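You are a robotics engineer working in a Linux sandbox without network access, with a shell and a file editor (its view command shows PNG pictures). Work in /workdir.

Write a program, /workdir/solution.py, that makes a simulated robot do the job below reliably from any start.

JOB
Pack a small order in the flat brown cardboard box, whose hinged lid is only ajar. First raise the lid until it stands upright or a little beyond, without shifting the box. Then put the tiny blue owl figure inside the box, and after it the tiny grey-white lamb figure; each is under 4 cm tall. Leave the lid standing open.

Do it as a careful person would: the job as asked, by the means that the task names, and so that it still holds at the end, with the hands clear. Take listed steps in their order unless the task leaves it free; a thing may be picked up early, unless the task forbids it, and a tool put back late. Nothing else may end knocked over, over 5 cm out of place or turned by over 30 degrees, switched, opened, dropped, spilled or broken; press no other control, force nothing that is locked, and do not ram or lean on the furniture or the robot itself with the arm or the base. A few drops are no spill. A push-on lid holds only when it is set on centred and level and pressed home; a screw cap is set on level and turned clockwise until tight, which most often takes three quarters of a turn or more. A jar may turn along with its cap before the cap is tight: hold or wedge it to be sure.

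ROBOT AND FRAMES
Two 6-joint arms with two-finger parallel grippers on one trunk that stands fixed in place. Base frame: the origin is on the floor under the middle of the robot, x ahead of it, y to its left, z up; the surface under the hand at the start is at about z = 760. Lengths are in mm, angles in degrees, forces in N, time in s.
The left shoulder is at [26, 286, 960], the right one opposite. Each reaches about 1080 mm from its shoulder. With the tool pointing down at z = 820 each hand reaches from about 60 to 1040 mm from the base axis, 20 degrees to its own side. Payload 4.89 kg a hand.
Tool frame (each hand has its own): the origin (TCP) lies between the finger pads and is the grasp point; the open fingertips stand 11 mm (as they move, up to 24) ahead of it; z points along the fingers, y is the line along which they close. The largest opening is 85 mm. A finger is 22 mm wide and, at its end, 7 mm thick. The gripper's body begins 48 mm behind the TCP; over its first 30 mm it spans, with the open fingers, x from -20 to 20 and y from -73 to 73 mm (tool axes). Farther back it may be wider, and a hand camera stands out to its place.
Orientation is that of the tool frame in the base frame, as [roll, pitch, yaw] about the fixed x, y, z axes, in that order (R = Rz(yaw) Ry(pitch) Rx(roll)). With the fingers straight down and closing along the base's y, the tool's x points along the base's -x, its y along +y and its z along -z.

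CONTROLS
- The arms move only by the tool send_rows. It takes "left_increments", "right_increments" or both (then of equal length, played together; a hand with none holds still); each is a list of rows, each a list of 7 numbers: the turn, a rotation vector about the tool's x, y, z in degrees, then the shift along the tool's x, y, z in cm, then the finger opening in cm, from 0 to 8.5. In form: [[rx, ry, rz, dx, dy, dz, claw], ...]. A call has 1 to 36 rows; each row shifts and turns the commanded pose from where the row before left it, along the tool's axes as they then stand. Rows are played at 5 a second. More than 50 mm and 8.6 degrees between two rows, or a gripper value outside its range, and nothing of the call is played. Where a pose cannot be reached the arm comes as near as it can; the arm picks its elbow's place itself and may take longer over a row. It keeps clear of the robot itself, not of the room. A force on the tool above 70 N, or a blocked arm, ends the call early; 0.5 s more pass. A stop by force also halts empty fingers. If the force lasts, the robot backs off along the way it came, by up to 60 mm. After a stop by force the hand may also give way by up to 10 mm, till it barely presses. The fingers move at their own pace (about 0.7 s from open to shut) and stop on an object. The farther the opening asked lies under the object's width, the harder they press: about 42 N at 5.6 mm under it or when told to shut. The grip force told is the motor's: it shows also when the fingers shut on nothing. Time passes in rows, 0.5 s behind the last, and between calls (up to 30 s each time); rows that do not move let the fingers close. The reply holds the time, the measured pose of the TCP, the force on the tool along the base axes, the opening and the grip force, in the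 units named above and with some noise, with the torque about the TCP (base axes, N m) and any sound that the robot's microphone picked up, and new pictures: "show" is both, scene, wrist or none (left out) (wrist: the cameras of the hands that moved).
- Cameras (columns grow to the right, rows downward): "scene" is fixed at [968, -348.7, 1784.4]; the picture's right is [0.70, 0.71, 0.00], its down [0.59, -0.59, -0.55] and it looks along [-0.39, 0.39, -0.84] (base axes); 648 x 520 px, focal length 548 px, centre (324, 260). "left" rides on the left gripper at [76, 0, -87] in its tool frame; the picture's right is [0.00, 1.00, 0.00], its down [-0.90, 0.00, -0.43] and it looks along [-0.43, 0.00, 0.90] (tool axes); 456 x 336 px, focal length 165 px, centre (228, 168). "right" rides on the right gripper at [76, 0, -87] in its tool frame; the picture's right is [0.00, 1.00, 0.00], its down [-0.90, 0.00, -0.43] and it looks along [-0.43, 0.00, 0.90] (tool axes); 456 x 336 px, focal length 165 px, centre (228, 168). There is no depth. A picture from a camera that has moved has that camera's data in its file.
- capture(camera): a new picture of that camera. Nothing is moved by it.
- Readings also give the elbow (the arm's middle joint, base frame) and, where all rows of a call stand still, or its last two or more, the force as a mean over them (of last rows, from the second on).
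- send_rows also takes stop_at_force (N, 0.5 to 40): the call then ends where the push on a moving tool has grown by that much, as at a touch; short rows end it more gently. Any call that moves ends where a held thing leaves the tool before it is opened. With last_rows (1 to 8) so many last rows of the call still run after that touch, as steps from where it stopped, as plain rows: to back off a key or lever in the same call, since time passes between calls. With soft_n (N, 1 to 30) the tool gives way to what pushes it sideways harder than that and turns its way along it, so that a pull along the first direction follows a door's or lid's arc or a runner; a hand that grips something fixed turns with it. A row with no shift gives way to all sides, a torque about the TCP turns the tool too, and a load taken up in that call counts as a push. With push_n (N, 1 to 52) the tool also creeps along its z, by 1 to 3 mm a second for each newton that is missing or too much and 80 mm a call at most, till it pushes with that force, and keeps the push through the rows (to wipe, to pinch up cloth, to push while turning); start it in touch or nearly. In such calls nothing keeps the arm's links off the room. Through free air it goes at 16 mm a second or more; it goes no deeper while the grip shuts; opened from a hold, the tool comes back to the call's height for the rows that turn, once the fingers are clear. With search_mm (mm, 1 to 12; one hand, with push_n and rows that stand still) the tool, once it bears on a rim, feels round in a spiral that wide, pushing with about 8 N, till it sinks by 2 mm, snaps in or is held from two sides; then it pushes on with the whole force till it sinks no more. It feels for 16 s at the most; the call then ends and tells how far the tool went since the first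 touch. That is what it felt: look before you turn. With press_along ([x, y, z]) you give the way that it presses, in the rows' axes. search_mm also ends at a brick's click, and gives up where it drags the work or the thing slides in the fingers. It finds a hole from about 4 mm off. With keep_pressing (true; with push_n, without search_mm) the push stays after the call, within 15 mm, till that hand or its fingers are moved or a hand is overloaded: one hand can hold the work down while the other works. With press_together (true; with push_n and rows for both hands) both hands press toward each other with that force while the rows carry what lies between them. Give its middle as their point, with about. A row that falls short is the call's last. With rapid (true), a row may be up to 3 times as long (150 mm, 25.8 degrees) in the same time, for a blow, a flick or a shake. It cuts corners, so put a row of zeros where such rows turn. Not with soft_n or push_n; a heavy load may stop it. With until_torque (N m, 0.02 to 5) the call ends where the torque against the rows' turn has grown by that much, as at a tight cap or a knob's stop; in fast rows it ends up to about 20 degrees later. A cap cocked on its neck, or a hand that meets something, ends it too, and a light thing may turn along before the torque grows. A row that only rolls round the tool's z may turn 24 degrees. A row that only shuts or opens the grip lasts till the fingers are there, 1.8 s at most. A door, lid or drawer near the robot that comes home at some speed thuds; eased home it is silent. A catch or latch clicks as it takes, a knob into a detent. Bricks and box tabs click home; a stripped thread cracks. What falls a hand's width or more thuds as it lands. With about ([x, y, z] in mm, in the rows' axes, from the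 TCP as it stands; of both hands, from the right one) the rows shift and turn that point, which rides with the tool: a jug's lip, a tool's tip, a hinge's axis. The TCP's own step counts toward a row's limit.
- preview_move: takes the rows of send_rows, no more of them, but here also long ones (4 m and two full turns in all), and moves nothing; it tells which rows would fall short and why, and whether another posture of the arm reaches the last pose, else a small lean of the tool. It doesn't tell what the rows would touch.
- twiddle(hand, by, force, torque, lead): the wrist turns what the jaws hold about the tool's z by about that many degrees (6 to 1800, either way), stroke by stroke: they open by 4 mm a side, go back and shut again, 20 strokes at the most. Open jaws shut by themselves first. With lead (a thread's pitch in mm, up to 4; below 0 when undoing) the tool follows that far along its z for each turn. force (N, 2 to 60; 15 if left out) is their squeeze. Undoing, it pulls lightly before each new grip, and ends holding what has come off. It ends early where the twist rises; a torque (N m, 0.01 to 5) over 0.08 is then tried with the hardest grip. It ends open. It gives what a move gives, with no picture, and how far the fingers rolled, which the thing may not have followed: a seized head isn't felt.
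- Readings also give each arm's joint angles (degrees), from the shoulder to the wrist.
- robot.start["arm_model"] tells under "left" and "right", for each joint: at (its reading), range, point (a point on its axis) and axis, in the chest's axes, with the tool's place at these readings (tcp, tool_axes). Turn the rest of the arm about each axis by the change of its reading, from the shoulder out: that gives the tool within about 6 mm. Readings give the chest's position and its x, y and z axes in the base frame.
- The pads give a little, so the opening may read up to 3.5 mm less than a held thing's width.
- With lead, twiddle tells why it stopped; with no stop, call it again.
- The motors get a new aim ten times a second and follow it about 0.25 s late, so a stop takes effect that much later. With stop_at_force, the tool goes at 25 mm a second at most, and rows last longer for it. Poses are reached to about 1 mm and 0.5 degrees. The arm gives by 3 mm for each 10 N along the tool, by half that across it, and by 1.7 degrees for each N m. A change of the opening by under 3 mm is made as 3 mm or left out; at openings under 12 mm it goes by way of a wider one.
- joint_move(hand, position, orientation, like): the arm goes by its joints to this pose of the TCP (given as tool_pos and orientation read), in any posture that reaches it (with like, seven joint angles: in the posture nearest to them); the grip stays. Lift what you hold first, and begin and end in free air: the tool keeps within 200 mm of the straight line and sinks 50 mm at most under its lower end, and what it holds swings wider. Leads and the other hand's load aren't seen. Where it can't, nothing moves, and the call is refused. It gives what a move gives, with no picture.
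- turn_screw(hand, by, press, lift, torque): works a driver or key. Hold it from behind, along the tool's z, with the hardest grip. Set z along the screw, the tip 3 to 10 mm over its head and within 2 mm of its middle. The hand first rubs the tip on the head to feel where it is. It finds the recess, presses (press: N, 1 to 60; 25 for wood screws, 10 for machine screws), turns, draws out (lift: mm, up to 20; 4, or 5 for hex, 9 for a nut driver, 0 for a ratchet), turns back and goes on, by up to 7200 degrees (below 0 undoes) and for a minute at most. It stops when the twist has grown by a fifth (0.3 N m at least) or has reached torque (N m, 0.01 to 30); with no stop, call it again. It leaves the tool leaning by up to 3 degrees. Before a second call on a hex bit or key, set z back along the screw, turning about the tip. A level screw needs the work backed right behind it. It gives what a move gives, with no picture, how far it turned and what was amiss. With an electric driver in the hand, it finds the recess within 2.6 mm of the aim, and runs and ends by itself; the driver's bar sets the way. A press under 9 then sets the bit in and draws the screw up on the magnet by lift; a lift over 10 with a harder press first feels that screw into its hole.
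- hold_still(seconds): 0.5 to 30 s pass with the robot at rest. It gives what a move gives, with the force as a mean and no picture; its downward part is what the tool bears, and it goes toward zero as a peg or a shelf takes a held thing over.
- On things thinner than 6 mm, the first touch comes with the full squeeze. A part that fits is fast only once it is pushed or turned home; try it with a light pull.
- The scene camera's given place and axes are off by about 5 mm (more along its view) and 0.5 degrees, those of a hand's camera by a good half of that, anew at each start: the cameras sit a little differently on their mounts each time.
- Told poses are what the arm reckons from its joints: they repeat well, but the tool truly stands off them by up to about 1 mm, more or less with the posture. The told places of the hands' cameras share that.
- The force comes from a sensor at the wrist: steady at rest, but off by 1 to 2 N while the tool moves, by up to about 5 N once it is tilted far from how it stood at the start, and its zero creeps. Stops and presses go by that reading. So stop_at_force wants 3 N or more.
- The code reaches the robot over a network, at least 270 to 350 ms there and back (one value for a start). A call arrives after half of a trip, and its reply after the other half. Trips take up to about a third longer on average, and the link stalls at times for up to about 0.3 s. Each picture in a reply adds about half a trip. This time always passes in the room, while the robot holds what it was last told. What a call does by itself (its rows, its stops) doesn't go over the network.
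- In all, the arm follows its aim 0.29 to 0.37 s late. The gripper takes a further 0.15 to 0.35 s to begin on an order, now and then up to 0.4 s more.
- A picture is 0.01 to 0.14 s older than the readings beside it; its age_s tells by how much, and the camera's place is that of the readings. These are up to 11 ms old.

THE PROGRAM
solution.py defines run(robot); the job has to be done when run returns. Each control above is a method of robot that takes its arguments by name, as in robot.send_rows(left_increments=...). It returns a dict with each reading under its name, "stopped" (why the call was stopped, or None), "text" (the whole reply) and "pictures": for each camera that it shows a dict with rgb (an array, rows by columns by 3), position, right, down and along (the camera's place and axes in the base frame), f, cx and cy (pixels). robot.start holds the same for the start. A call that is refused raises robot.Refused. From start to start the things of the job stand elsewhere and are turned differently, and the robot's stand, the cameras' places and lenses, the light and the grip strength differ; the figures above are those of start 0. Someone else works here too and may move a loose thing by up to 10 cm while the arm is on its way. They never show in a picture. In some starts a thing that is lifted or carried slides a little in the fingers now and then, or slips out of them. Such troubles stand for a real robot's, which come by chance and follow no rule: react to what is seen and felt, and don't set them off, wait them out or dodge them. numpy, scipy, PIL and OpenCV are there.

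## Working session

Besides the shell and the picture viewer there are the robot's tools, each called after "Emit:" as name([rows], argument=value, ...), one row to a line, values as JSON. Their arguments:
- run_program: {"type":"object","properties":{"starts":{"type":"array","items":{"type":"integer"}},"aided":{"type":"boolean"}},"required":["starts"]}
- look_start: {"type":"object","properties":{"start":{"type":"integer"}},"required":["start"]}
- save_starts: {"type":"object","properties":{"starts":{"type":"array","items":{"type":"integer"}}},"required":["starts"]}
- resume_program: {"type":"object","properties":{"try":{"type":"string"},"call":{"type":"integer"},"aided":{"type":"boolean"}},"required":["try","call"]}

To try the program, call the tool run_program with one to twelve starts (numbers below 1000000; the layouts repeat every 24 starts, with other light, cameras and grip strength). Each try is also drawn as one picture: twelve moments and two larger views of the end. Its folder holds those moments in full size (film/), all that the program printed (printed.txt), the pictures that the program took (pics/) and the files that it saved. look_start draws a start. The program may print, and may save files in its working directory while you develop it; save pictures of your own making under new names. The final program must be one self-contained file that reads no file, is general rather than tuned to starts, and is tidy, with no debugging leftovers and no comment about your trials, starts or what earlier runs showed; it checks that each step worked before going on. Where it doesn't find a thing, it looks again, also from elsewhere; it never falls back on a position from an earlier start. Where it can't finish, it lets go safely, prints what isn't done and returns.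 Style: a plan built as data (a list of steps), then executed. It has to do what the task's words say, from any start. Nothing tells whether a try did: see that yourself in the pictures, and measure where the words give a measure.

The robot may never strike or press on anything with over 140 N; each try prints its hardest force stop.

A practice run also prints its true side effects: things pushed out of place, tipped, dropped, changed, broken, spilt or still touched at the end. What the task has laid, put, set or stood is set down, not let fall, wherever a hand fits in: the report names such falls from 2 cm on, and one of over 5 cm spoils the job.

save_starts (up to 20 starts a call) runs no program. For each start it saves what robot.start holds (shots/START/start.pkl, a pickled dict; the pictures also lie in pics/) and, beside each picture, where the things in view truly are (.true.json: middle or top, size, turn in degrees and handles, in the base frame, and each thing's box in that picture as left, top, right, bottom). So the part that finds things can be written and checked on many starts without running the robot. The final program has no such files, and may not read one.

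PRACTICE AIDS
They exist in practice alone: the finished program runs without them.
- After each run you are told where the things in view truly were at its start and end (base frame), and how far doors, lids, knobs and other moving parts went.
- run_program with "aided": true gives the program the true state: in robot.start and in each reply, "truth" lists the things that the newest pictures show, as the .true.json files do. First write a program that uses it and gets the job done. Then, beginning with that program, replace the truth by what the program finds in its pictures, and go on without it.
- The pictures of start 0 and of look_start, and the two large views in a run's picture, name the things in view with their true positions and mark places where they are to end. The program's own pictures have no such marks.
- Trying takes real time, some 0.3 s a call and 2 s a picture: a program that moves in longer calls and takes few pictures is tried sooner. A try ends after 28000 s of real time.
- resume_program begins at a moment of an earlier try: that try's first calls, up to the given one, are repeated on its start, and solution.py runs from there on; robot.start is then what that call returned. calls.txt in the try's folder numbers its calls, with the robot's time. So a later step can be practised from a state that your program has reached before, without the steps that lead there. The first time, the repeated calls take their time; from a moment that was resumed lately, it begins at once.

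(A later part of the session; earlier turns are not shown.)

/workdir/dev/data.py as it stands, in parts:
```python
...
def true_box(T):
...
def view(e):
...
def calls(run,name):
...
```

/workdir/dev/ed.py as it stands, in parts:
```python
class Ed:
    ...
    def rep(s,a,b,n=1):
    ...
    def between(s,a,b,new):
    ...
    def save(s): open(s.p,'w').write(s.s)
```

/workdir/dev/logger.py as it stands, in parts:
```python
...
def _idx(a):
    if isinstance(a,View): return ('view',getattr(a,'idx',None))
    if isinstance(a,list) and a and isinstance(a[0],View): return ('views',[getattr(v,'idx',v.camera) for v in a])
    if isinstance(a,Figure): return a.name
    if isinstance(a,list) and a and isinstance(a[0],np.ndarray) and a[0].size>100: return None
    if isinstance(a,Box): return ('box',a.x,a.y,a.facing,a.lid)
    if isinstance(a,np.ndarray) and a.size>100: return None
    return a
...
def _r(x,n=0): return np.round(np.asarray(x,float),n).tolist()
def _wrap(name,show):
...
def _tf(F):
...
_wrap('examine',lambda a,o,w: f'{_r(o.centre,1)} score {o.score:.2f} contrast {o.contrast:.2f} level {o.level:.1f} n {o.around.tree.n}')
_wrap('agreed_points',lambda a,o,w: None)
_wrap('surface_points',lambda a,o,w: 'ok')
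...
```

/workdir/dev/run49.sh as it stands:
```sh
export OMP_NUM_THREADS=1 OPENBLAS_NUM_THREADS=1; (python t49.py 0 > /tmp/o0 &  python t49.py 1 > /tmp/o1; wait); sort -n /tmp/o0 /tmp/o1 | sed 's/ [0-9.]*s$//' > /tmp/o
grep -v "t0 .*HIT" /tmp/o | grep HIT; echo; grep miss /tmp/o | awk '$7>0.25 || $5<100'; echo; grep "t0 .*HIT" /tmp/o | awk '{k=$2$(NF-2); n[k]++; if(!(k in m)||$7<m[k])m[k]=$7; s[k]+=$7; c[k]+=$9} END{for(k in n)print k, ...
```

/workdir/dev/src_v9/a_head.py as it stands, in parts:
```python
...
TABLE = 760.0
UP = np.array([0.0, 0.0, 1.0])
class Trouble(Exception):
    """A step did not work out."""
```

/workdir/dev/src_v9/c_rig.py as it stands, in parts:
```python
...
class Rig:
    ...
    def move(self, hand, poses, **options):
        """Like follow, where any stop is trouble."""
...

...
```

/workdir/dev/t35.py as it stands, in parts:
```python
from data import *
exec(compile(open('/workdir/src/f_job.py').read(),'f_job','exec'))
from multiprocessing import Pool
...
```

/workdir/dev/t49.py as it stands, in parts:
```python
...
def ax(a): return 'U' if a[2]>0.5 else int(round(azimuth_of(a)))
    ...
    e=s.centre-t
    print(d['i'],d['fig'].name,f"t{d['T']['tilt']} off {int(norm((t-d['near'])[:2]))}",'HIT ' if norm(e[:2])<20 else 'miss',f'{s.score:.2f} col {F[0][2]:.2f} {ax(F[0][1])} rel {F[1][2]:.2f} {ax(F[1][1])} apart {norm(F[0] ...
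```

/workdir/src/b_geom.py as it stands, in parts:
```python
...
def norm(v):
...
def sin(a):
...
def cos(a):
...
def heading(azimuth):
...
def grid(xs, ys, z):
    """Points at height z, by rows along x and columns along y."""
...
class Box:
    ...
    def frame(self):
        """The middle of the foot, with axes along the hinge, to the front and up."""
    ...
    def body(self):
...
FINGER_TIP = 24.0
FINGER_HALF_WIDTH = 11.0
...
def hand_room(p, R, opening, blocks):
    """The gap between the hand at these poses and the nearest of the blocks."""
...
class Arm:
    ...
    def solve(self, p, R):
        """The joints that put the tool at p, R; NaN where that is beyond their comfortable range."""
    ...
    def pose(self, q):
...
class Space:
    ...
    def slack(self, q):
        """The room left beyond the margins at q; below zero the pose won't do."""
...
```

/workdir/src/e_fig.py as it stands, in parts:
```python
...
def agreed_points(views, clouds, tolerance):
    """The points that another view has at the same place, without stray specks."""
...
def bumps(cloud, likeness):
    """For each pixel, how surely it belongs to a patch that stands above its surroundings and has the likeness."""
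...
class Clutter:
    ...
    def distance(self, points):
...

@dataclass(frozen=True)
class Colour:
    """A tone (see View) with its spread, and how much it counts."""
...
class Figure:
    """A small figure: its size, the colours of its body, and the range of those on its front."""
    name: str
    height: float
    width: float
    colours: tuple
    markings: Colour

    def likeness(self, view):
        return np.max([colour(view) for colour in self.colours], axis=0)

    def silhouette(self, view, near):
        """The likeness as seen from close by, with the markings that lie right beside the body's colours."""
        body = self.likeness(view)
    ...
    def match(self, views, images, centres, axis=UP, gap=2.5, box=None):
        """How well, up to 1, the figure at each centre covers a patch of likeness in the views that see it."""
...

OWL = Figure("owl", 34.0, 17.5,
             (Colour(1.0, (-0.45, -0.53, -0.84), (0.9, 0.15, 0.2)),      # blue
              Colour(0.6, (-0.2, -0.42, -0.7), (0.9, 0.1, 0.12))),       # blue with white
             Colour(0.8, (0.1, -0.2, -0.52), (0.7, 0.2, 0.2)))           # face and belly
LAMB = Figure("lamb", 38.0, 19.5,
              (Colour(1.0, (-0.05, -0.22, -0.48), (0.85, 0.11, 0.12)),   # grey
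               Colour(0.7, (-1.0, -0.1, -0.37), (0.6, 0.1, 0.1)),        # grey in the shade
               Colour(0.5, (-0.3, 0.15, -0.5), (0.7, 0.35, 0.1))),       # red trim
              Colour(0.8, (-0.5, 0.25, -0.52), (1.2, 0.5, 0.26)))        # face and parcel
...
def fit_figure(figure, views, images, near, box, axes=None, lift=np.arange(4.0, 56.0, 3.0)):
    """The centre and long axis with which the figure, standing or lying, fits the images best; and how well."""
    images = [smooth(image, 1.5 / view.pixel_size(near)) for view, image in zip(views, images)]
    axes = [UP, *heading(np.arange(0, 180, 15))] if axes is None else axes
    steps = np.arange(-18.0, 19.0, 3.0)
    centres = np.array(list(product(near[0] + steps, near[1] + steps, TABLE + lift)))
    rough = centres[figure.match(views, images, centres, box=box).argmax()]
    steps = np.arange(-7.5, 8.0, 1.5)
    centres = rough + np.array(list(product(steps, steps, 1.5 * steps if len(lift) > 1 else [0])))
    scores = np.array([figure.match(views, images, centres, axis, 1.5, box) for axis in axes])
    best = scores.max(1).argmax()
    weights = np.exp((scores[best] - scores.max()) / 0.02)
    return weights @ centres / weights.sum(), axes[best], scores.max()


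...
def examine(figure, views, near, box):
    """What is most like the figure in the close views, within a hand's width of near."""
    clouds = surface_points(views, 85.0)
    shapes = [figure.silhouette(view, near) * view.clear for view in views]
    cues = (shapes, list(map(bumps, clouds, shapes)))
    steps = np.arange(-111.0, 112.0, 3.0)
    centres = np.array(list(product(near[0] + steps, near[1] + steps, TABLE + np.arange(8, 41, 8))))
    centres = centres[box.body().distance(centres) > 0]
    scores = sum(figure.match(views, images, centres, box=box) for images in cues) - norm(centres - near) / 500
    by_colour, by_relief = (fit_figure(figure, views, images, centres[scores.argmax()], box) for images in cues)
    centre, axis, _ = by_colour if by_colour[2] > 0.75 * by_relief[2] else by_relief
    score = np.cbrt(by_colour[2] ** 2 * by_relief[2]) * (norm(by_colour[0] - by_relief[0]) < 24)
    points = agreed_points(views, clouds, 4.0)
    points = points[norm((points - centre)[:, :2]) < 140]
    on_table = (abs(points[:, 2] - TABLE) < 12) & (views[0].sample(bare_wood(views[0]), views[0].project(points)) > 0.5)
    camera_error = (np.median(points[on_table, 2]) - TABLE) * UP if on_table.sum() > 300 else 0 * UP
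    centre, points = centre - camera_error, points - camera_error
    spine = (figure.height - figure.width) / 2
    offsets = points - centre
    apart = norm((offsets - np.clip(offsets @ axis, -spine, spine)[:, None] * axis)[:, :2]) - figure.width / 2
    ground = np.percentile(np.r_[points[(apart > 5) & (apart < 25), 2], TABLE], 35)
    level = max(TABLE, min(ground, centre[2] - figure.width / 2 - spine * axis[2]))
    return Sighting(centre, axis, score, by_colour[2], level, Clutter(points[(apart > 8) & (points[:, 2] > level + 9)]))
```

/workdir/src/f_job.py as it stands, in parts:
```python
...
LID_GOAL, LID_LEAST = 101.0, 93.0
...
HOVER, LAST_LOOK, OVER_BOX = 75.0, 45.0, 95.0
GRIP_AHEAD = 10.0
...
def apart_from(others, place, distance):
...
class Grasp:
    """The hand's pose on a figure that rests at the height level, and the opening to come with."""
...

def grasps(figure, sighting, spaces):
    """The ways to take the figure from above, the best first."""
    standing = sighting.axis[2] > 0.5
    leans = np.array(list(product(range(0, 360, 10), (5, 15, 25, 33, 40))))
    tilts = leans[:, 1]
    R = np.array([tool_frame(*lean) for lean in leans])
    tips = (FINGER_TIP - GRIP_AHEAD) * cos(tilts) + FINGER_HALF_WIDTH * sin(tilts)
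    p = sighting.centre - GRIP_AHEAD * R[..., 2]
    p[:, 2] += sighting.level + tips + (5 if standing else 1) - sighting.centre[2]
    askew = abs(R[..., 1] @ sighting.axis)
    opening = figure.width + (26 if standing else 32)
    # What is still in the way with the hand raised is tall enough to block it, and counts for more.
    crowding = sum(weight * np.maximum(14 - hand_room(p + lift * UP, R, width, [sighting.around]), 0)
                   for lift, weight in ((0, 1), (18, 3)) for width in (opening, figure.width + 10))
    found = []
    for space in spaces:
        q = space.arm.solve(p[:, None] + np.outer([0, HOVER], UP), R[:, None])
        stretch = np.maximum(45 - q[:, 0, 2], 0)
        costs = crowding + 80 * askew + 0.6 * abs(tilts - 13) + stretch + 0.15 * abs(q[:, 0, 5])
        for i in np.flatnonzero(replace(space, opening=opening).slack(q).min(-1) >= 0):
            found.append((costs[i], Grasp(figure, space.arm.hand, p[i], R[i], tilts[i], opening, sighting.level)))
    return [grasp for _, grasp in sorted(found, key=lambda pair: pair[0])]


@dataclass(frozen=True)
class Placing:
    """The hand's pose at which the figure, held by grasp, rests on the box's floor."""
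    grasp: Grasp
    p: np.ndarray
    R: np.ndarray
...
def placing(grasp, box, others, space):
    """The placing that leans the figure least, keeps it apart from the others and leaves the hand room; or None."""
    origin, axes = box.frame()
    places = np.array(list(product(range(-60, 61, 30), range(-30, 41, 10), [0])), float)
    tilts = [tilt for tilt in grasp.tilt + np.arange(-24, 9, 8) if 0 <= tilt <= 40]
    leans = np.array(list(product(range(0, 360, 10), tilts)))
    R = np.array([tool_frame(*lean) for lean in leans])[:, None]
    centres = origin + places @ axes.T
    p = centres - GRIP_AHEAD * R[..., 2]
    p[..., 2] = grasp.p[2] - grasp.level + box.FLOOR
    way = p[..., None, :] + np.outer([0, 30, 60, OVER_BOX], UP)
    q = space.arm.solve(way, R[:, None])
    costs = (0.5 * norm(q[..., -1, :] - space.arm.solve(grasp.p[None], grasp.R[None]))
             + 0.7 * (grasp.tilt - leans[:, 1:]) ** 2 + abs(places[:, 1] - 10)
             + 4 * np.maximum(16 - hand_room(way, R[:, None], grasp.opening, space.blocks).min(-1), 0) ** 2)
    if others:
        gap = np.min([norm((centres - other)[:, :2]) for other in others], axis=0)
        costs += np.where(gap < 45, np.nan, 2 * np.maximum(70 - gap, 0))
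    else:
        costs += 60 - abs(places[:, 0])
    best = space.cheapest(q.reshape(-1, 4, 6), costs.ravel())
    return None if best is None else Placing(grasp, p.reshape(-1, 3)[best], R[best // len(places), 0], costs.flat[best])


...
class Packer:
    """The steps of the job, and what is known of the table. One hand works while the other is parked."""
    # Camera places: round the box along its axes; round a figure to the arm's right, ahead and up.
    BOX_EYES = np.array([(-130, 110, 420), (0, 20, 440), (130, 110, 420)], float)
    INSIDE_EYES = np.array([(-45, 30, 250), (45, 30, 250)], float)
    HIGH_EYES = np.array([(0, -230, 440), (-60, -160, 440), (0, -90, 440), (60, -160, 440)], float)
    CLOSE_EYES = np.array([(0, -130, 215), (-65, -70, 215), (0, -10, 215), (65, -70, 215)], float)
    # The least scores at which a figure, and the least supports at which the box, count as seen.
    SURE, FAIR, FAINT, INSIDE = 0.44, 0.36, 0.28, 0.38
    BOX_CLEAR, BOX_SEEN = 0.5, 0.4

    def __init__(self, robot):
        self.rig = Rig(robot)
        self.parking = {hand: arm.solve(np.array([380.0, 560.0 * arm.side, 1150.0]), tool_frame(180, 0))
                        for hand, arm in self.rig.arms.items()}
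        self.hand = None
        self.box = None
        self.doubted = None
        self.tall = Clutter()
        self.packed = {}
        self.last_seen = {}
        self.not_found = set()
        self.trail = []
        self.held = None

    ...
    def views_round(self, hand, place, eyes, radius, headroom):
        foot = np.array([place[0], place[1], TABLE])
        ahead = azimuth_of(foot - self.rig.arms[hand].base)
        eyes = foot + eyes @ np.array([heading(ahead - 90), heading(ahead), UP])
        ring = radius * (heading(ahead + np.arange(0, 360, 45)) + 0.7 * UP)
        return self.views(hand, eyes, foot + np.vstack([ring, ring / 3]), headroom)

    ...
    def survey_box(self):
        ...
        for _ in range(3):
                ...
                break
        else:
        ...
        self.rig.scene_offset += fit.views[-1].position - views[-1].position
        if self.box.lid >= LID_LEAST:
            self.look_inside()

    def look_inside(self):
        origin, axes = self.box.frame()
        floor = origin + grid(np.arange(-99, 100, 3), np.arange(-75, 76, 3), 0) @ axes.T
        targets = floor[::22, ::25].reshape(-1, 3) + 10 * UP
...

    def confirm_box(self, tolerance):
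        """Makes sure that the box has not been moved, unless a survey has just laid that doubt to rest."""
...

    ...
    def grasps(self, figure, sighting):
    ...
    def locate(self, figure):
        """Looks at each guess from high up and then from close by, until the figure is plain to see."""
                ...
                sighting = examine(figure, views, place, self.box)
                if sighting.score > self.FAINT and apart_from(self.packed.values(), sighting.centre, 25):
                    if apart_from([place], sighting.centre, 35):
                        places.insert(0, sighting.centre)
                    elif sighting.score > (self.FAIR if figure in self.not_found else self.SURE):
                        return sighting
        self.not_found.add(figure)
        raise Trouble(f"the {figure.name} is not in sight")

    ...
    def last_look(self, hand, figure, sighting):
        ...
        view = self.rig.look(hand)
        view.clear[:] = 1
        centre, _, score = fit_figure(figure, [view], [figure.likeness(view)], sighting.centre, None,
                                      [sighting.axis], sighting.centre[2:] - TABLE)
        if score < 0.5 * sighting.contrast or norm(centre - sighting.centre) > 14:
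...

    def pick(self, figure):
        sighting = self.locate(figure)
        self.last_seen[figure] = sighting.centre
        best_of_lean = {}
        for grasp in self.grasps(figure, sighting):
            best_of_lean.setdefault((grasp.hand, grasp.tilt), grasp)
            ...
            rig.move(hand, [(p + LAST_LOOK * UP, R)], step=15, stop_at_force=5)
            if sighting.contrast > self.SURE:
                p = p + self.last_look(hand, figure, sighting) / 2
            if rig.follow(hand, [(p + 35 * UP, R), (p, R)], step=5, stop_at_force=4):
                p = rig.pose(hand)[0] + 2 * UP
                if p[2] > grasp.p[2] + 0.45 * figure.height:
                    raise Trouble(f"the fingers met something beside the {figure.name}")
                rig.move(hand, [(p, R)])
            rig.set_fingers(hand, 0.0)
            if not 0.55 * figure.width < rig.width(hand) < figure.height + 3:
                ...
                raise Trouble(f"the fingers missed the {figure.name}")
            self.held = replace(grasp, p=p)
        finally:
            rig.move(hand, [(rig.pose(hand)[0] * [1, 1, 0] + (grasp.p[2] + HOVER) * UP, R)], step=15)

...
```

```bash
cd /workdir/dev && python - <<'E'
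from ed import Ed
e=Ed('src/e_fig.py')
e.rep('''    """A small figure: its size, the colours of its body, and the range of those on its front."""
    name: str
    height: float
    width: float
''','''    """A small figure: its size, the score that proves it, the colours of its body and those on its front."""
    name: str
    height: float
    width: float
    proof: float
''')
e.rep('Figure("owl", 34.0, 17.5,','Figure("owl", 34.0, 17.5, 0.4,').rep('Figure("lamb", 38.0, 19.5,','Figure("lamb", 38.0, 19.5, 0.48,')
e.rep("figure.match(views, images, centres, axis, 1.5, box)","figure.match(views, images, centres, axis, 1.9, box)")
e.between('    cues = (shapes','    points = agreed_points(views, clouds, 4.0)','''    images = [(shape + bumps(cloud, shape)) / 2 for shape, cloud in zip(shapes, clouds)]
    steps = np.arange(-111.0, 112.0, 3.0)
    centres = np.array(list(product(near[0] + steps, near[1] + steps, TABLE + np.arange(8, 41, 8))))
    centres = centres[box.body().distance(centres) > 0]
    scores = figure.match(views, images, centres, box=box) - norm(centres - near) / 1000
    centre, axis, score = fit_figure(figure, views, images, centres[scores.argmax()], box)
    contrast = figure.match(views, shapes, centre, axis, 1.9, box)
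''')
e.rep("score, by_colour[2], level,","score, contrast, level,")
e.rep('''    """What is most like the figure in the close views, within a hand's width of near."""''','''    """What is most like the figure in the close views, outside the box and within a hand's width of near."""''')
e.s=e.s.rstrip('\n')+'''


def contents(box, views, figures):
    """The centres of those figures that are in the box. What one figure covers cannot count for the next."""
    origin, axes = box.frame()
    centres = origin + np.array(list(product(range(-99, 100, 3), range(-75, 76, 3), (10, 19)))) @ axes.T
    masks = [view.clear for view in views]
    found = {}
    for figure in figures:
        shapes = [figure.silhouette(view, origin) * mask for view, mask in zip(views, masks)]
        scores = figure.match(views, shapes, centres, box=box)
        if scores.max() > 0.35:
            found[figure] = centres[scores.argmax()]
        masks = [mask * (cv2.dilate(shape, np.ones((5, 5))) < 0.3) for mask, shape in zip(masks, shapes)]
    return found


'''
e.save()
f=Ed('src/f_job.py')
f.between('def grasps(figure, sighting, spaces):','@dataclass(frozen=True)\nclass Placing','''def grasps(figure, sighting, spaces):
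    """The ways to take the figure from above, the best first.

    Where there is no room otherwise, the hand stays back a little, leans the other way or grips lengthwise.
    """
    standing = sighting.axis[2] > 0.5
    azimuths, tilts, back = np.array(list(product(range(0, 360, 10), (-25, -10, 5, 15, 25, 33, 40), (0, 5, 10)))).T
    R = np.array(list(map(tool_frame, azimuths, tilts)))
    tips = (FINGER_TIP - GRIP_AHEAD) * cos(tilts) + FINGER_HALF_WIDTH * sin(abs(tilts))
    p = sighting.centre - GRIP_AHEAD * R[..., 2] - (back * np.sign(tilts))[:, None] * heading(azimuths)
    p[:, 2] = sighting.level + tips + (5 if standing else 1) + GRIP_AHEAD * cos(tilts)
    askew = abs(R[..., 1] @ sighting.axis)
    grips = [(figure.width, 80 * askew)] + [(figure.height, 70 + 80 * np.sqrt(1.001 - askew ** 2))] * (not standing)
    found = []
    for span, awkward in grips:
        opening = span + (26 if standing else 32)
        # What is still in the way with the hand raised is tall enough to block it, and counts for more.
        crowding = sum(weight * np.maximum(14 - hand_room(p + lift * UP, R, width, [sighting.around]), 0)
                       for lift, weight in ((0, 1), (18, 3)) for width in (opening, span + 10))
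        for space in spaces:
            q = space.arm.solve(p[:, None] + np.outer([0, HOVER], UP), R[:, None])
            strain = np.maximum(45 - q[:, 0, 2], 0) + 0.15 * abs(q[:, 0, 5])
            costs = crowding + awkward + strain + 0.6 * abs(tilts - 13) + 8 * back + 100 * (tilts < 0)
            found += [(costs[i], Grasp(figure, space.arm.hand, p[i], R[i], tilts[i], opening, sighting.level))
                      for i in np.flatnonzero(replace(space, opening=opening).slack(q).min(-1) >= 0)]
    return [grasp for _, grasp in sorted(found, key=lambda pair: pair[0])]


''')
f.rep("    tilts = [tilt for tilt in grasp.tilt + np.arange(-24, 9, 8) if 0 <= tilt <= 40]\n","    tilts = [tilt for tilt in grasp.tilt + np.arange(-24, 9, 8) if min(grasp.tilt, 0) <= tilt <= 40]\n")
f.rep('''    # The least scores at which a figure, and the least supports at which the box, count as seen.
    SURE, FAIR, FAINT, INSIDE = 0.44, 0.36, 0.28, 0.38
''','''    # The least supports at which the box counts as seen.
''')
f.rep("        self.packed = {}\n        self.last_seen","        self.lifted = set()\n        self.packed = {}\n        self.last_seen")
f.rep("ring, ring / 3]","ring, ring / 6]")
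f.rep("        if self.box.lid >= LID_LEAST:\n            self.look_inside()","        if self.lifted and self.box.lid >= LID_LEAST:\n            self.look_inside()")
f.between("        floor = origin + grid(","    def confirm_box","""        floor = origin + np.array(list(product((-99, -33, 33, 99), (-75, 0, 75), [10]))) @ axes.T
        views = self.views(self.hand, origin + self.INSIDE_EYES @ axes.T, floor, 90)
        if not views:
            raise Trouble("the hand's camera cannot look into the box")
        self.packed = contents(self.box, views, [figure for figure in (OWL, LAMB) if figure in self.lifted])

""")
f.between("                if sighting.score > self.FAINT","        self.not_found.add","""                if apart_from([place], sighting.centre, 35):
                    if sighting.score > 0.7 * figure.proof:
                        places.insert(0, sighting.centre)
                elif sighting.score > (0.87 if figure in self.not_found else 1) * figure.proof:
                    return sighting
""")
f.rep("[figure.likeness(view)], sighting.centre, None,\n                                      [sighting.axis], sighting.centre[2:] - TABLE)","[shape], sighting.centre, None, [sighting.axis],\n                                      sighting.centre[2:] - TABLE)")
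f.rep("        view.clear[:] = 1\n","        view.clear[:] = 1\n        shape = figure.silhouette(view, sighting.centre)\n")
f.rep('''        sighting = self.locate(figure)
        self.last_seen[figure] = sighting.centre
''','''        sighting = self.locate(figure)
        seen_twice = figure in self.last_seen and norm(sighting.centre - self.last_seen[figure]) < 8
        self.last_seen[figure] = sighting.centre
''')
f.rep("            if sighting.contrast > self.SURE:\n","            if sighting.contrast > 0.6 and not seen_twice:\n")
f.rep('''                p = rig.pose(hand)[0] + 2 * UP
''','''                p = rig.pose(hand)[0]
''')
f.rep('''beside the {figure.name}")
                rig.move(hand, [(p, R)])
''','''beside the {figure.name}")
''')
f.rep("            self.held = replace(grasp, p=p)\n","            self.held = replace(grasp, p=p)\n            self.lifted.add(figure)\n")
f.save()
l=Ed('dev/logger.py')
l.rep("_wrap('agreed_points'","_wrap('contents',lambda a,o,w: ' '.join(f'{k.name}@{_r(c)}' for k,c in o.items())+_tf(OWL)+_tf(LAMB))\n_wrap('agreed_points'")
l.rep("    if isinstance(a,Figure): return a.name\n","    if isinstance(a,Figure): return a.name\n    if isinstance(a,list) and a and isinstance(a[0],Figure): return None\n")
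l.save()
t=Ed('dev/t49.py').rep("""f'{s.score:.2f} col {F[0][2]:.2f} {ax(F[0][1])} rel {F[1][2]:.2f} {ax(F[1][1])} apart {norm(F[0][0]-F[1][0]):.0f}'""","f'{s.score:.2f} col {s.contrast:.2f}'").save()
E
bash run49.sh; cat > t57.py <<'E'
from data import *
def scores(box,views):
    origin,axes=box.frame()
    centres=origin+np.array(list(product(range(-99,100,3),range(-75,76,3),(10,19))))@axes.T
    masks=[v.clear for v in views]; out=[]
    for figure in (OWL,LAMB):
        shapes=[figure.silhouette(v,origin)*m for v,m in zip(views,masks)]
        s=figure.match(views,shapes,centres,box=box); out.append((s.max(),centres[s.argmax()]))
        masks=[m*(cv2.dilate(sh,np.ones((5,5)))<0.3) for m,sh in zip(masks,shapes)]
    return out
S={}
for run in sorted(os.listdir('/workdir/runs')):
    if run<'009' or not os.path.exists(f'/workdir/runs/{run}/log.pkl'): continue
    for who,a,T in calls(run,'spots'):
        if not who.startswith('look_inside') or a[0] is not OWL: continue
        box=a[3]
        for fig,(s,c) in zip((OWL,LAMB),scores(box,a[1])):
            t=T.get(fig.name+' figure'); inside=t is not None and true_box(T).body().distance(np.array(t['centre'],float))<0
            S.setdefault((fig.name,bool(inside)),[]).append((round(float(s),2),run[-2:],t and t['tilt']))
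for k,v in S.items():
    v.sort(reverse=not k[1]); print(k,len(v),v[:8])
E
python t57.py
```

```text
0 owl t85 off 0 HIT  0.66 col 0.31 [0, -1, 0] 105 lev 773
31 lamb t87 off 2 HIT  0.73 col 0.77 [0, -3, 9] 165 lev 760
52 owl t82 off 2 HIT  0.45 col 0.69 [0, 0, 2] 60 lev 763
54 lamb t83 off 101 HIT  0.48 col 0.20 [-6, -3, 2] U lev 766
55 lamb t83 off 114 HIT  0.56 col 0.34 [-1, -2, -5] 30 lev 768
56 lamb t83 off 114 HIT  0.39 col 0.28 [-3, -1, 5] 60 lev 772
59 lamb t83 off 25 HIT  0.60 col 0.31 [1, -3, -4] 30 lev 769
68 lamb t83 off 120 HIT  0.59 col 0.21 [4, 2, -7] 15 lev 766
71 lamb t83 off 56 HIT  0.60 col 0.30 [-2, -3, 2] 30 lev 770
73 owl t92 off 16 HIT  0.67 col 0.57 [0, 1, 3] 0 lev 769
75 owl t92 off 59 HIT  0.71 col 0.61 [1, 1, 3] 0 lev 770
76 owl t92 off 118 HIT  0.36 col 0.31 [-7, 8, 17] U lev 770
78 lamb t87 off 5 HIT  0.74 col 0.74 [0, 1, 6] 105 lev 760
80 owl t88 off 3 HIT  0.69 col 0.84 [0, -2, 5] 15 lev 760
81 owl t88 off 5 HIT  0.77 col 0.87 [2, 0, 3] 0 lev 760
84 owl t4 off 11 HIT  0.82 col 0.75 [-2, 2, -3] U lev 760
85 owl t93 off 25 HIT  0.64 col 0.39 [0, 2, 2] 90 lev 770
86 owl t93 off 2 HIT  0.66 col 0.46 [-2, 1, 2] 90 lev 770
87 owl t99 off 22 HIT  0.54 col 0.59 [-3, 1, 0] 105 lev 764
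88 owl t94 off 2 HIT  0.64 col 0.48 [0, 0, 0] 105 lev 765
92 owl t100 off 14 HIT  0.67 col 0.55 [-1, 1, 0] 120 lev 765
93 owl t85 off 12 HIT  0.73 col 0.80 [-7, -1, 6] 135 lev 760
94 owl t90 off 16 HIT  0.70 col 0.38 [-4, 5, 5] 120 lev 775
96 owl t94 off 20 HIT  0.81 col 0.69 [3, 0, 1] 135 lev 766
97 owl t83 off 8 HIT  0.65 col 0.48 [3, 2, 0] 135 lev 771
98 owl t60 off 5 HIT  0.73 col 0.67 [3, 1, 0] 165 lev 762
100 lamb t87 off 1 HIT  0.78 col 0.75 [-2, 1, 5] 15 lev 761
104 lamb t87 off 100 HIT  0.52 col 0.51 [3, 0, 2] 135 lev 760
105 lamb t87 off 98 HIT  0.52 col 0.41 [3, -9, 4] U lev 760
106 lamb t87 off 0 HIT  0.55 col 0.49 [4, -2, -3] 120 lev 760
110 owl t88 off 20 HIT  0.61 col 0.61 [3, -1, 2] 105 lev 760
111 owl t88 off 79 HIT  0.48 col 0.52 [-1, 0, 0] 105 lev 760
112 owl t87 off 5 HIT  0.76 col 0.90 [-4, 0, 5] 30 lev 760
113 owl t82 off 15 HIT  0.74 col 0.64 [-2, 0, 4] 60 lev 768
114 owl t93 off 4 HIT  0.60 col 0.33 [3, -2, -3] 30 lev 764
116 owl t89 off 15 HIT  0.64 col 0.46 [0, -6, 0] 30 lev 761
117 owl t87 off 21 HIT  0.52 col 0.60 [1, -2, 6] 75 lev 760
120 owl t85 off 4 HIT  0.68 col 0.84 [-1, -3, 7] 105 lev 760
122 lamb t84 off 16 HIT  0.55 col 0.45 [4, -15, -4] U lev 760
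123 lamb t85 off 15 HIT  0.42 col 0.46 [0, -5, 1] 135 lev 760
124 lamb t85 off 100 HIT  0.45 col 0.55 [0, -5, 1] 135 lev 760
128 owl t97 off 16 HIT  0.74 col 0.65 [5, -4, 2] 30 lev 760
129 owl t97 off 81 HIT  0.66 col 0.49 [3, 1, 7] 30 lev 760
131 owl t85 off 6 HIT  0.48 col 0.78 [-3, 2, 6] 45 lev 765
132 owl t85 off 111 HIT  0.64 col 0.96 [6, 1, 2] 45 lev 762

34 lamb t0 off 475 miss 0.32 col 0.69 [720, 487, 762] U lev 760
35 lamb t0 off 324 miss 0.31 col -0.02 [942, 414, 780] 135 lev 760
57 lamb t83 off 319 miss 0.28 col 0.17 [938, 110, 794] 150 lev 766
58 lamb t83 off 329 miss 0.31 col 0.15 [935, 113, 794] 150 lev 766
61 lamb t83 off 340 miss 0.41 col 0.22 [782, 85, 775] 30 lev 766
62 lamb t83 off 149 miss 0.35 col 0.05 [814, 269, 768] 60 lev 760
63 lamb t83 off 138 miss 0.30 col 0.14 [795, 92, 766] U lev 760
69 lamb t83 off 305 miss 0.41 col 0.35 [941, 67, 793] 30 lev 760
102 lamb t87 off 435 miss 0.32 col 0.63 [723, 391, 761] U lev 760
107 lamb t87 off 369 miss 0.38 col 0.19 [811, 225, 776] 75 lev 764
108 lamb t87 off 432 miss 0.29 col 0.16 [934, 66, 796] 150 lev 766
125 lamb t85 off 139 miss 0.32 col 0.24 [794, -7, 767] U lev 760

owlU 31 min 0.80 mean 0.855161 col 0.829355
lambU 28 min 0.75 mean 0.867857 col 0.918214
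('owl', False) 74 [(0.0, '68', 97), (0.0, '68', 97), (0.0, '68', 85), (0.0, '68', 85), (0.0, '68', 85), (0.0, '68', 85), (0.0, '68', 85), (0.0, '68', 85)]
('lamb', False) 123 [(0.28, '66', 0), (0.22, '63', 0), (0.22, '55', 0), (0.19, '64', 0), (0.19, '63', 11), (0.17, '64', 0), (0.16, '68', 0), (0.16, '64', 0)]
('owl', True) 72 [(0.67, '63', 88), (0.67, '64', 87), (0.72, '66', 88), (0.73, '63', 88), (0.81, '47', 0), (0.81, '65', 88), (0.82, '59', 85), (0.83, '46', 0)]
('lamb', True) 23 [(0.69, '43', 88), (0.72, '49', 87), (0.76, '59', 88), (0.8, '60', 85), (0.89, '42', 0), (0.9, '34', 0), (0.9, '52', 0), (0.9, '61', 0)]
```

```bash
cd /workdir; ls; cat build.sh; wc -l src/*.py; cat src/a_*.py src/b_*.py
```

```text
build.sh
dev
pics
runs
shots
solution.py
src
start0
#!/bin/bash
cd /workdir; cat src/[a-f]_*.py > solution.py
for x in "$@"; do cat dev/$x.py >> solution.py; done
python -m pyflakes solution.py 2>/dev/null; python -c "import ast;ast.parse(open('solution.py').read())"; wc -l solution.py
   25 src/a_head.py
  315 src/b_geom.py
  150 src/c_rig.py
  207 src/d_box.py
  244 src/e_fig.py
  469 src/f_job.py
 1410 total
"""Pack a small order: raise the mailer box's lid, then set the owl and the lamb inside.

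Lengths are in mm and angles in degrees, in the robot's base frame.
"""
from copy import copy
from dataclasses import dataclass, replace
from itertools import product
from typing import Callable

import cv2
import numpy as np
from scipy import ndimage
from scipy.sparse.csgraph import dijkstra
from scipy.spatial import cKDTree
from scipy.spatial.transform import Rotation

HANDS = ("left", "right")
TABLE = 760.0
UP = np.array([0.0, 0.0, 1.0])


class Trouble(Exception):
    """A step did not work out."""


# ---------------------------------------------------------------- geometry

def norm(v):
    return np.linalg.norm(v, axis=-1)


def unit(v):
    return v / norm(v)[..., None]


def dot(a, b):
    return np.sum(a * b, axis=-1)


def sin(a):
    return np.sin(np.radians(a))


def cos(a):
    return np.cos(np.radians(a))


def heading(azimuth):
    return np.stack([cos(azimuth), sin(azimuth), np.zeros_like(azimuth, float)], -1)


def azimuth_of(v):
    return np.degrees(np.arctan2(v[..., 1], v[..., 0]))


def grid(xs, ys, z):
    """Points at height z, by rows along x and columns along y."""
    return np.stack(np.broadcast_arrays(xs[:, None], ys[None, :], z), -1).astype(float)


def table_grid(step):
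    """Points on the part of the table that the hands can reach."""
    return grid(np.arange(200, 1130, step), np.arange(-750, 750, step), TABLE)


def tool_frame(azimuth, tilt, roll=0.0):
    """Fingers leaning from straight down toward azimuth; at roll 0 the camera is on top."""
    ahead = heading(azimuth)
    z = ahead * sin(tilt) - UP * cos(tilt)
    top = ahead * cos(tilt) + UP * sin(tilt)
    x = top * cos(roll) + np.cross(z, top) * sin(roll)
    return np.stack([x, np.cross(z, x), z], -1)


def turn_between(a, b):
    """The angle between orientations."""
    return np.degrees(np.arccos(np.clip((np.sum(a * b, axis=(-1, -2)) - 1) / 2, -1, 1)))


@dataclass(frozen=True)
class Block:
    """A solid cuboid that spans low..high along the given axes from origin."""
    origin: np.ndarray
    axes: np.ndarray
    low: tuple
    high: tuple

    def distance(self, points):
        local = (points - self.origin) @ self.axes
        out = np.maximum(self.low - local, local - self.high)
        return norm(np.maximum(out, 0)) + np.minimum(out.max(-1), 0)


STAND = (Block(np.zeros(3), np.eye(3), (-160, -570, 0), (160, 570, 800)),
         Block(np.zeros(3), np.eye(3), (-115, -30, 0), (-50, 30, 2000)))


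@dataclass(frozen=True)
class Box:
    """The mailer box: its middle, the azimuth that its front faces, and the lid's angle."""
    x: float
    y: float
    facing: float
    lid: float

    HALF_WIDTH, HALF_DEPTH, HEIGHT, WALL = 110.0, 85.0, 60.0, 6.0
    LID_LENGTH, TAB_END, TAB_HALF_WIDTH = 171.0, 196.0, 30.0
    FLAP_AT, FLAP_DEPTH, FLAP_HALF_WIDTH = 165.0, 26.0, 102.0
    FLOOR = TABLE + 2.0

    def frame(self):
        """The middle of the foot, with axes along the hinge, to the front and up."""
        axes = np.stack([heading(self.facing - 90), heading(self.facing), UP], -1)
        return np.array([self.x, self.y, TABLE]), axes

    def lid_frame(self):
        """The middle of the hinge, with axes along it, out to the tab and out of the lid's top."""
        origin, axes = self.frame()
        c, s = cos(self.lid), sin(self.lid)
        hinge = origin + axes @ [0, -self.HALF_DEPTH, self.HEIGHT + 1]
        return hinge, axes @ [[1, 0, 0], [0, c, -s], [0, s, c]]

    def body(self):
        w, d = self.HALF_WIDTH, self.HALF_DEPTH
        return Block(*self.frame(), (-w, -d, 0), (w, d, self.HEIGHT))

    def walls(self):
        w, d, h, t = self.HALF_WIDTH, self.HALF_DEPTH, self.HEIGHT, self.WALL
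        spans = [((-w, -d, 0), (w, t - d, h)), ((-w, d - t, 0), (w, d, h)),
                 ((-w, -d, 0), (t - w, d, h)), ((w - t, -d, 0), (w, d, h))]
        return [Block(*self.frame(), *span) for span in spans]

    def cover(self):
        """The lid with its flaps, and the tab."""
        w, t = self.HALF_WIDTH, self.TAB_HALF_WIDTH
        return [Block(*self.lid_frame(), (-w, 0, -self.FLAP_DEPTH), (w, self.FLAP_AT + 2, 2)),
                Block(*self.lid_frame(), (-w, 0, -2), (w, self.LID_LENGTH, 2)),
                Block(*self.lid_frame(), (-t, 0, -2), (t, self.TAB_END, 2))]

    def blocks(self):
        return self.walls() + self.cover()

    def shift_from(self, other):
        """About how far the box's corners lie from where they do in another estimate."""
        turn = abs((self.facing - other.facing + 180) % 360 - 180)
        return np.hypot(self.x - other.x, self.y - other.y) + np.radians(turn) * self.HALF_WIDTH


# ---------------------------------------------------------------- arms

FINGER_TIP = 24.0
FINGER_HALF_WIDTH = 11.0
FINGER_THICKNESS = 7.0
HAND_CAMERA = np.array([76.0, 0.0, -87.0])
HAND_CAMERA_AXES = np.array([[0, 1, 0], [-0.9, 0, -0.43], [-0.43, 0, 0.9]]).T


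def hand_balls(opening):
    """Balls (x, y, z, radius) in the tool frame that enclose the hand; the pads come first."""
    side, back = opening / 2, 13 * (opening / 85) ** 3
    pads = [(x, s * (side + 3.5), z - back, 6) for s in (-1, 1) for x in (-5, 5) for z in (18, 6, -6)]
    links = [ball for s in (-1, 1) for ball in ((0, s * (side + 15), -22 - back, 17),
                                                (0, s * (side / 2 + 36), -48, 20), (0, s * 46, -74, 24))]
    body = [(0, 0, -68, 28), (0, 0, -100, 42), (-42, 0, -90, 27), (80, 0, -96, 22), (55, 0, -110, 16),
            (0, 0, -135, 42), (0, 0, -170, 46)]
    return np.array(pads + links + body, float)


def hand_room(p, R, opening, blocks):
    """The gap between the hand at these poses and the nearest of the blocks."""
    balls = hand_balls(opening)
    centres = p[..., None, :] + balls[:, :3] @ R.swapaxes(-1, -2)
    return np.min([(block.distance(centres) - balls[:, 3]).min(-1) for block in blocks], axis=0)


class Arm:
    """Closed-form kinematics of one arm in its elbow-up posture. Joint vectors may be stacked."""
    LOW = np.array([-150, -85, 24, -55, 25, -170])
    HIGH = np.array([150, 100, 156, 260, 155, 170])
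    UPPER_OFFSET = 138.0
    # The links' balls: base and upper arm, forearm, wrist.
    RADII = np.array([70, 62] + [58] * 8 + [58] + [44] * 7 + [48] * 6, float)
    UPPER, FORE, WRIST = slice(0, 10), slice(10, 18), slice(18, 24)

    def __init__(self, hand, start):
        model = start["arm_model"][hand]
        chest = np.array(start["chest position"])
        points, axes = np.array(model["point"]) + chest, np.array(model["axis"])
        self.hand = hand
        self.side = 1 if hand == "left" else -1
        self.base = points[0]
        self.upper = norm(np.cross(points[3] - points[0], axes[1]))
        self.fore = norm(np.cross(points[4] - points[3], axes[1]))
        self.offset = abs((points[5] - points[0]) @ axes[1])
        self.wrist = abs((points[6] - points[5]) @ axes[5])
        self.tool = abs((model["tcp"] + chest - points[5]) @ axes[6])

    def solve(self, p, R):
        """The joints that put the tool at p, R; NaN where that is beyond their comfortable range."""
        s, z = self.side, R[..., 2]
        centre = p - self.tool * z - self.base
        with np.errstate(invalid="ignore", divide="ignore"):
            swing = azimuth_of(centre) + s * np.degrees(np.arcsin(self.offset / norm(centre[..., :2])))
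            ahead = heading(swing)
            inward = s * np.cross(ahead, UP)
            wrist = s * unit(np.cross(inward, z))
            end = centre - self.wrist * wrist
            u, v = dot(end, ahead), end[..., 2]
            bend = np.arccos((u * u + v * v - self.upper ** 2 - self.fore ** 2) / (2 * self.upper * self.fore))
            lean = np.arctan2(u, v) - np.arctan2(self.fore * np.sin(bend), self.upper + self.fore * np.cos(bend))
            pitch = lean + bend + np.pi / 2 - np.arctan2(dot(wrist, ahead), wrist[..., 2])
            roll = np.arctan2(-s * dot(R[..., 1], wrist), -dot(R[..., 0], wrist))
            q = np.degrees(np.stack([-s * np.radians(swing), lean, bend, (pitch + 1.3) % (2 * np.pi) - 1.3,
                                     np.arccos(dot(z, inward)), roll], -1))
        q[~np.all((q >= self.LOW) & (q <= self.HIGH), -1)] = np.nan
        return q

    def chain(self, q):
        """The tool's pose at q, and the centres of the links' balls."""
        q = np.asarray(q, float)[..., None]
        swing, lean, bend, pitch, yaw, roll = (q[..., i, :] for i in range(6))
        s = self.side
        ahead = heading(-s * swing[..., 0])
        inward = s * np.cross(ahead, UP)

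        def leaning(angle):
            return ahead * sin(angle) + UP * cos(angle)

        base = self.base + 0 * ahead
        elbow = base + self.upper * leaning(lean)
        end = elbow + self.fore * leaning(lean + bend)
        wrist = leaning(lean + bend - pitch + 90)
        knuckle = end + self.offset * inward
        centre = knuckle + self.wrist * wrist
        z = inward * cos(yaw) + s * np.cross(wrist, inward) * sin(yaw)
        x = s * np.cross(z, wrist) * sin(roll) - wrist * cos(roll)
        balls = [base - 90 * UP, base]
        balls += [base + (elbow - base) * t + self.UPPER_OFFSET * inward for t in np.linspace(0, 1, 8)]
        balls += [elbow + (end - elbow) * t for t in np.linspace(0, 1, 8)]
        balls += [(end + knuckle) / 2, knuckle - 20 * wrist, knuckle + 40 * wrist,
                  centre - 20 * z, centre + 10 * z, centre + 40 * z]
        return centre + self.tool * z, np.stack([x, np.cross(z, x), z], -1), np.stack(balls, -2)

    def pose(self, q):
        return self.chain(q)[:2]

    def balls(self, q, opening):
        """Centres and radii of the balls of the links and then of the hand."""
        p, R, links = self.chain(q)
        hand = hand_balls(opening)
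        centres = p[..., None, :] + np.einsum("...ij,kj->...ki", R, hand[:, :3])
        return np.concatenate([links, centres], -2), np.concatenate([self.RADII, hand[:, 3]])


def gaps(a, a_radii, b, b_radii):
    """The smallest gap between two sets of balls."""
    return (norm(a[..., :, None, :] - b[..., None, :, :]) - a_radii[:, None] - b_radii).min((-1, -2))


@dataclass(frozen=True)
class Space:
    """What one arm has to stay clear of."""
    arm: Arm
    opening: float
    other: tuple
    blocks: tuple
    margin: float = 20.0
    headroom: float = 70.0

    LINK_HEADROOM, LINK_MARGIN, ROBOT_MARGIN = 70.0, 22.0, 30.0

    def slack(self, q):
        """The room left beyond the margins at q; below zero the pose won't do."""
        centres, radii = self.arm.balls(q, self.opening)
        is_link = np.arange(len(radii)) < len(Arm.RADII)
        moving = slice(3, None)
        room = centres[..., 2] - TABLE - np.where(is_link, self.LINK_HEADROOM, self.headroom)
        for block in self.blocks:
            room = np.minimum(room, block.distance(centres) - np.where(is_link, self.LINK_MARGIN, self.margin))
        for block in STAND:
            room = np.minimum(room, block.distance(centres) - self.ROBOT_MARGIN)
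        wrist_on, hand = slice(Arm.WRIST.start, None), slice(Arm.WRIST.stop, None)
        own = np.minimum(
            gaps(centres[..., wrist_on, :], radii[wrist_on], centres[..., Arm.UPPER, :], radii[Arm.UPPER]),
            gaps(centres[..., hand, :], radii[hand], centres[..., Arm.FORE, :], radii[Arm.FORE]))
        robot = np.minimum(own, gaps(centres, radii, *self.other) - self.ROBOT_MARGIN) - self.ROBOT_MARGIN
        return np.nan_to_num(np.minimum((room - radii)[..., moving].min(-1), robot), nan=-np.inf)

    def cheapest(self, options, costs):
        """The index of the cheapest option, a run of joint vectors, that is free all along; or None."""
        order = np.argsort(costs)[:np.isfinite(costs).sum()]
        for first in range(0, len(order), 50):
            batch = order[first:first + 50]
            free = self.slack(options[batch]).min(-1) >= 0
            if free.any():
                return batch[free.argmax()]
        return None

    def between(self, a, b, step=20.0):
        """Joint vectors from a to b, close enough that no part of the arm travels much over step."""
        probe = self.arm.balls(np.linspace(a, b, 5), self.opening)[0]
        travel = norm(np.diff(probe, axis=0)).sum(0).max()
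        return np.linspace(a, b, int(travel / step) + 2)

    def route(self, start, goal, height_cost=0.0):
        """Joint vectors between which the arm moves freely from start to goal, or None."""
        least = min(0.0, self.slack(start), self.slack(goal)) - 1.0
        if not height_cost and self.slack(self.between(start, goal)).min() >= least:
            return [start, goal]
        random = np.random.default_rng(0)
        for count, spread in ((300, 110.0), (900, 220.0)):
            share = random.uniform(-0.2, 1.2, (count, 1)).clip(0, 1)
            q = start + share * (goal - start)
            p, R = self.arm.pose(q + random.normal(0, spread / 20, q.shape))
            shift = random.normal(0, spread, p.shape) * random.uniform(0, 1.5, (count, 1))
            shift[:, 2] = abs(shift[:, 2]) * np.resize([0.15, 1], count)
            q = self.arm.solve(p + shift, R)
            nodes = np.vstack([start, goal, q[self.slack(q) >= 0]])
            p = self.arm.pose(nodes)[0]
            height = (p[:, 2, None] + p[:, 2]) / 2 - TABLE
            cost = (norm(p[:, None] - p) * (1 + height_cost * height)
                    + 2 * norm(nodes[:, None] - nodes) + 60)
            free = set()
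            for _ in range(1500):
                total, before = dijkstra(cost, indices=1, return_predecessors=True)
                if np.isinf(total[0]):
                    break
                chain = [0]
                while chain[-1] != 1:
                    chain.append(before[chain[-1]])
                for a, b in zip(chain, chain[1:]):
                    if (a, b) not in free and self.slack(self.between(nodes[a], nodes[b])).min() < least:
                        cost[a, b] = cost[b, a] = np.inf
                        break
                    free.add((a, b))
                else:
                    return list(nodes[chain])
        return None
```

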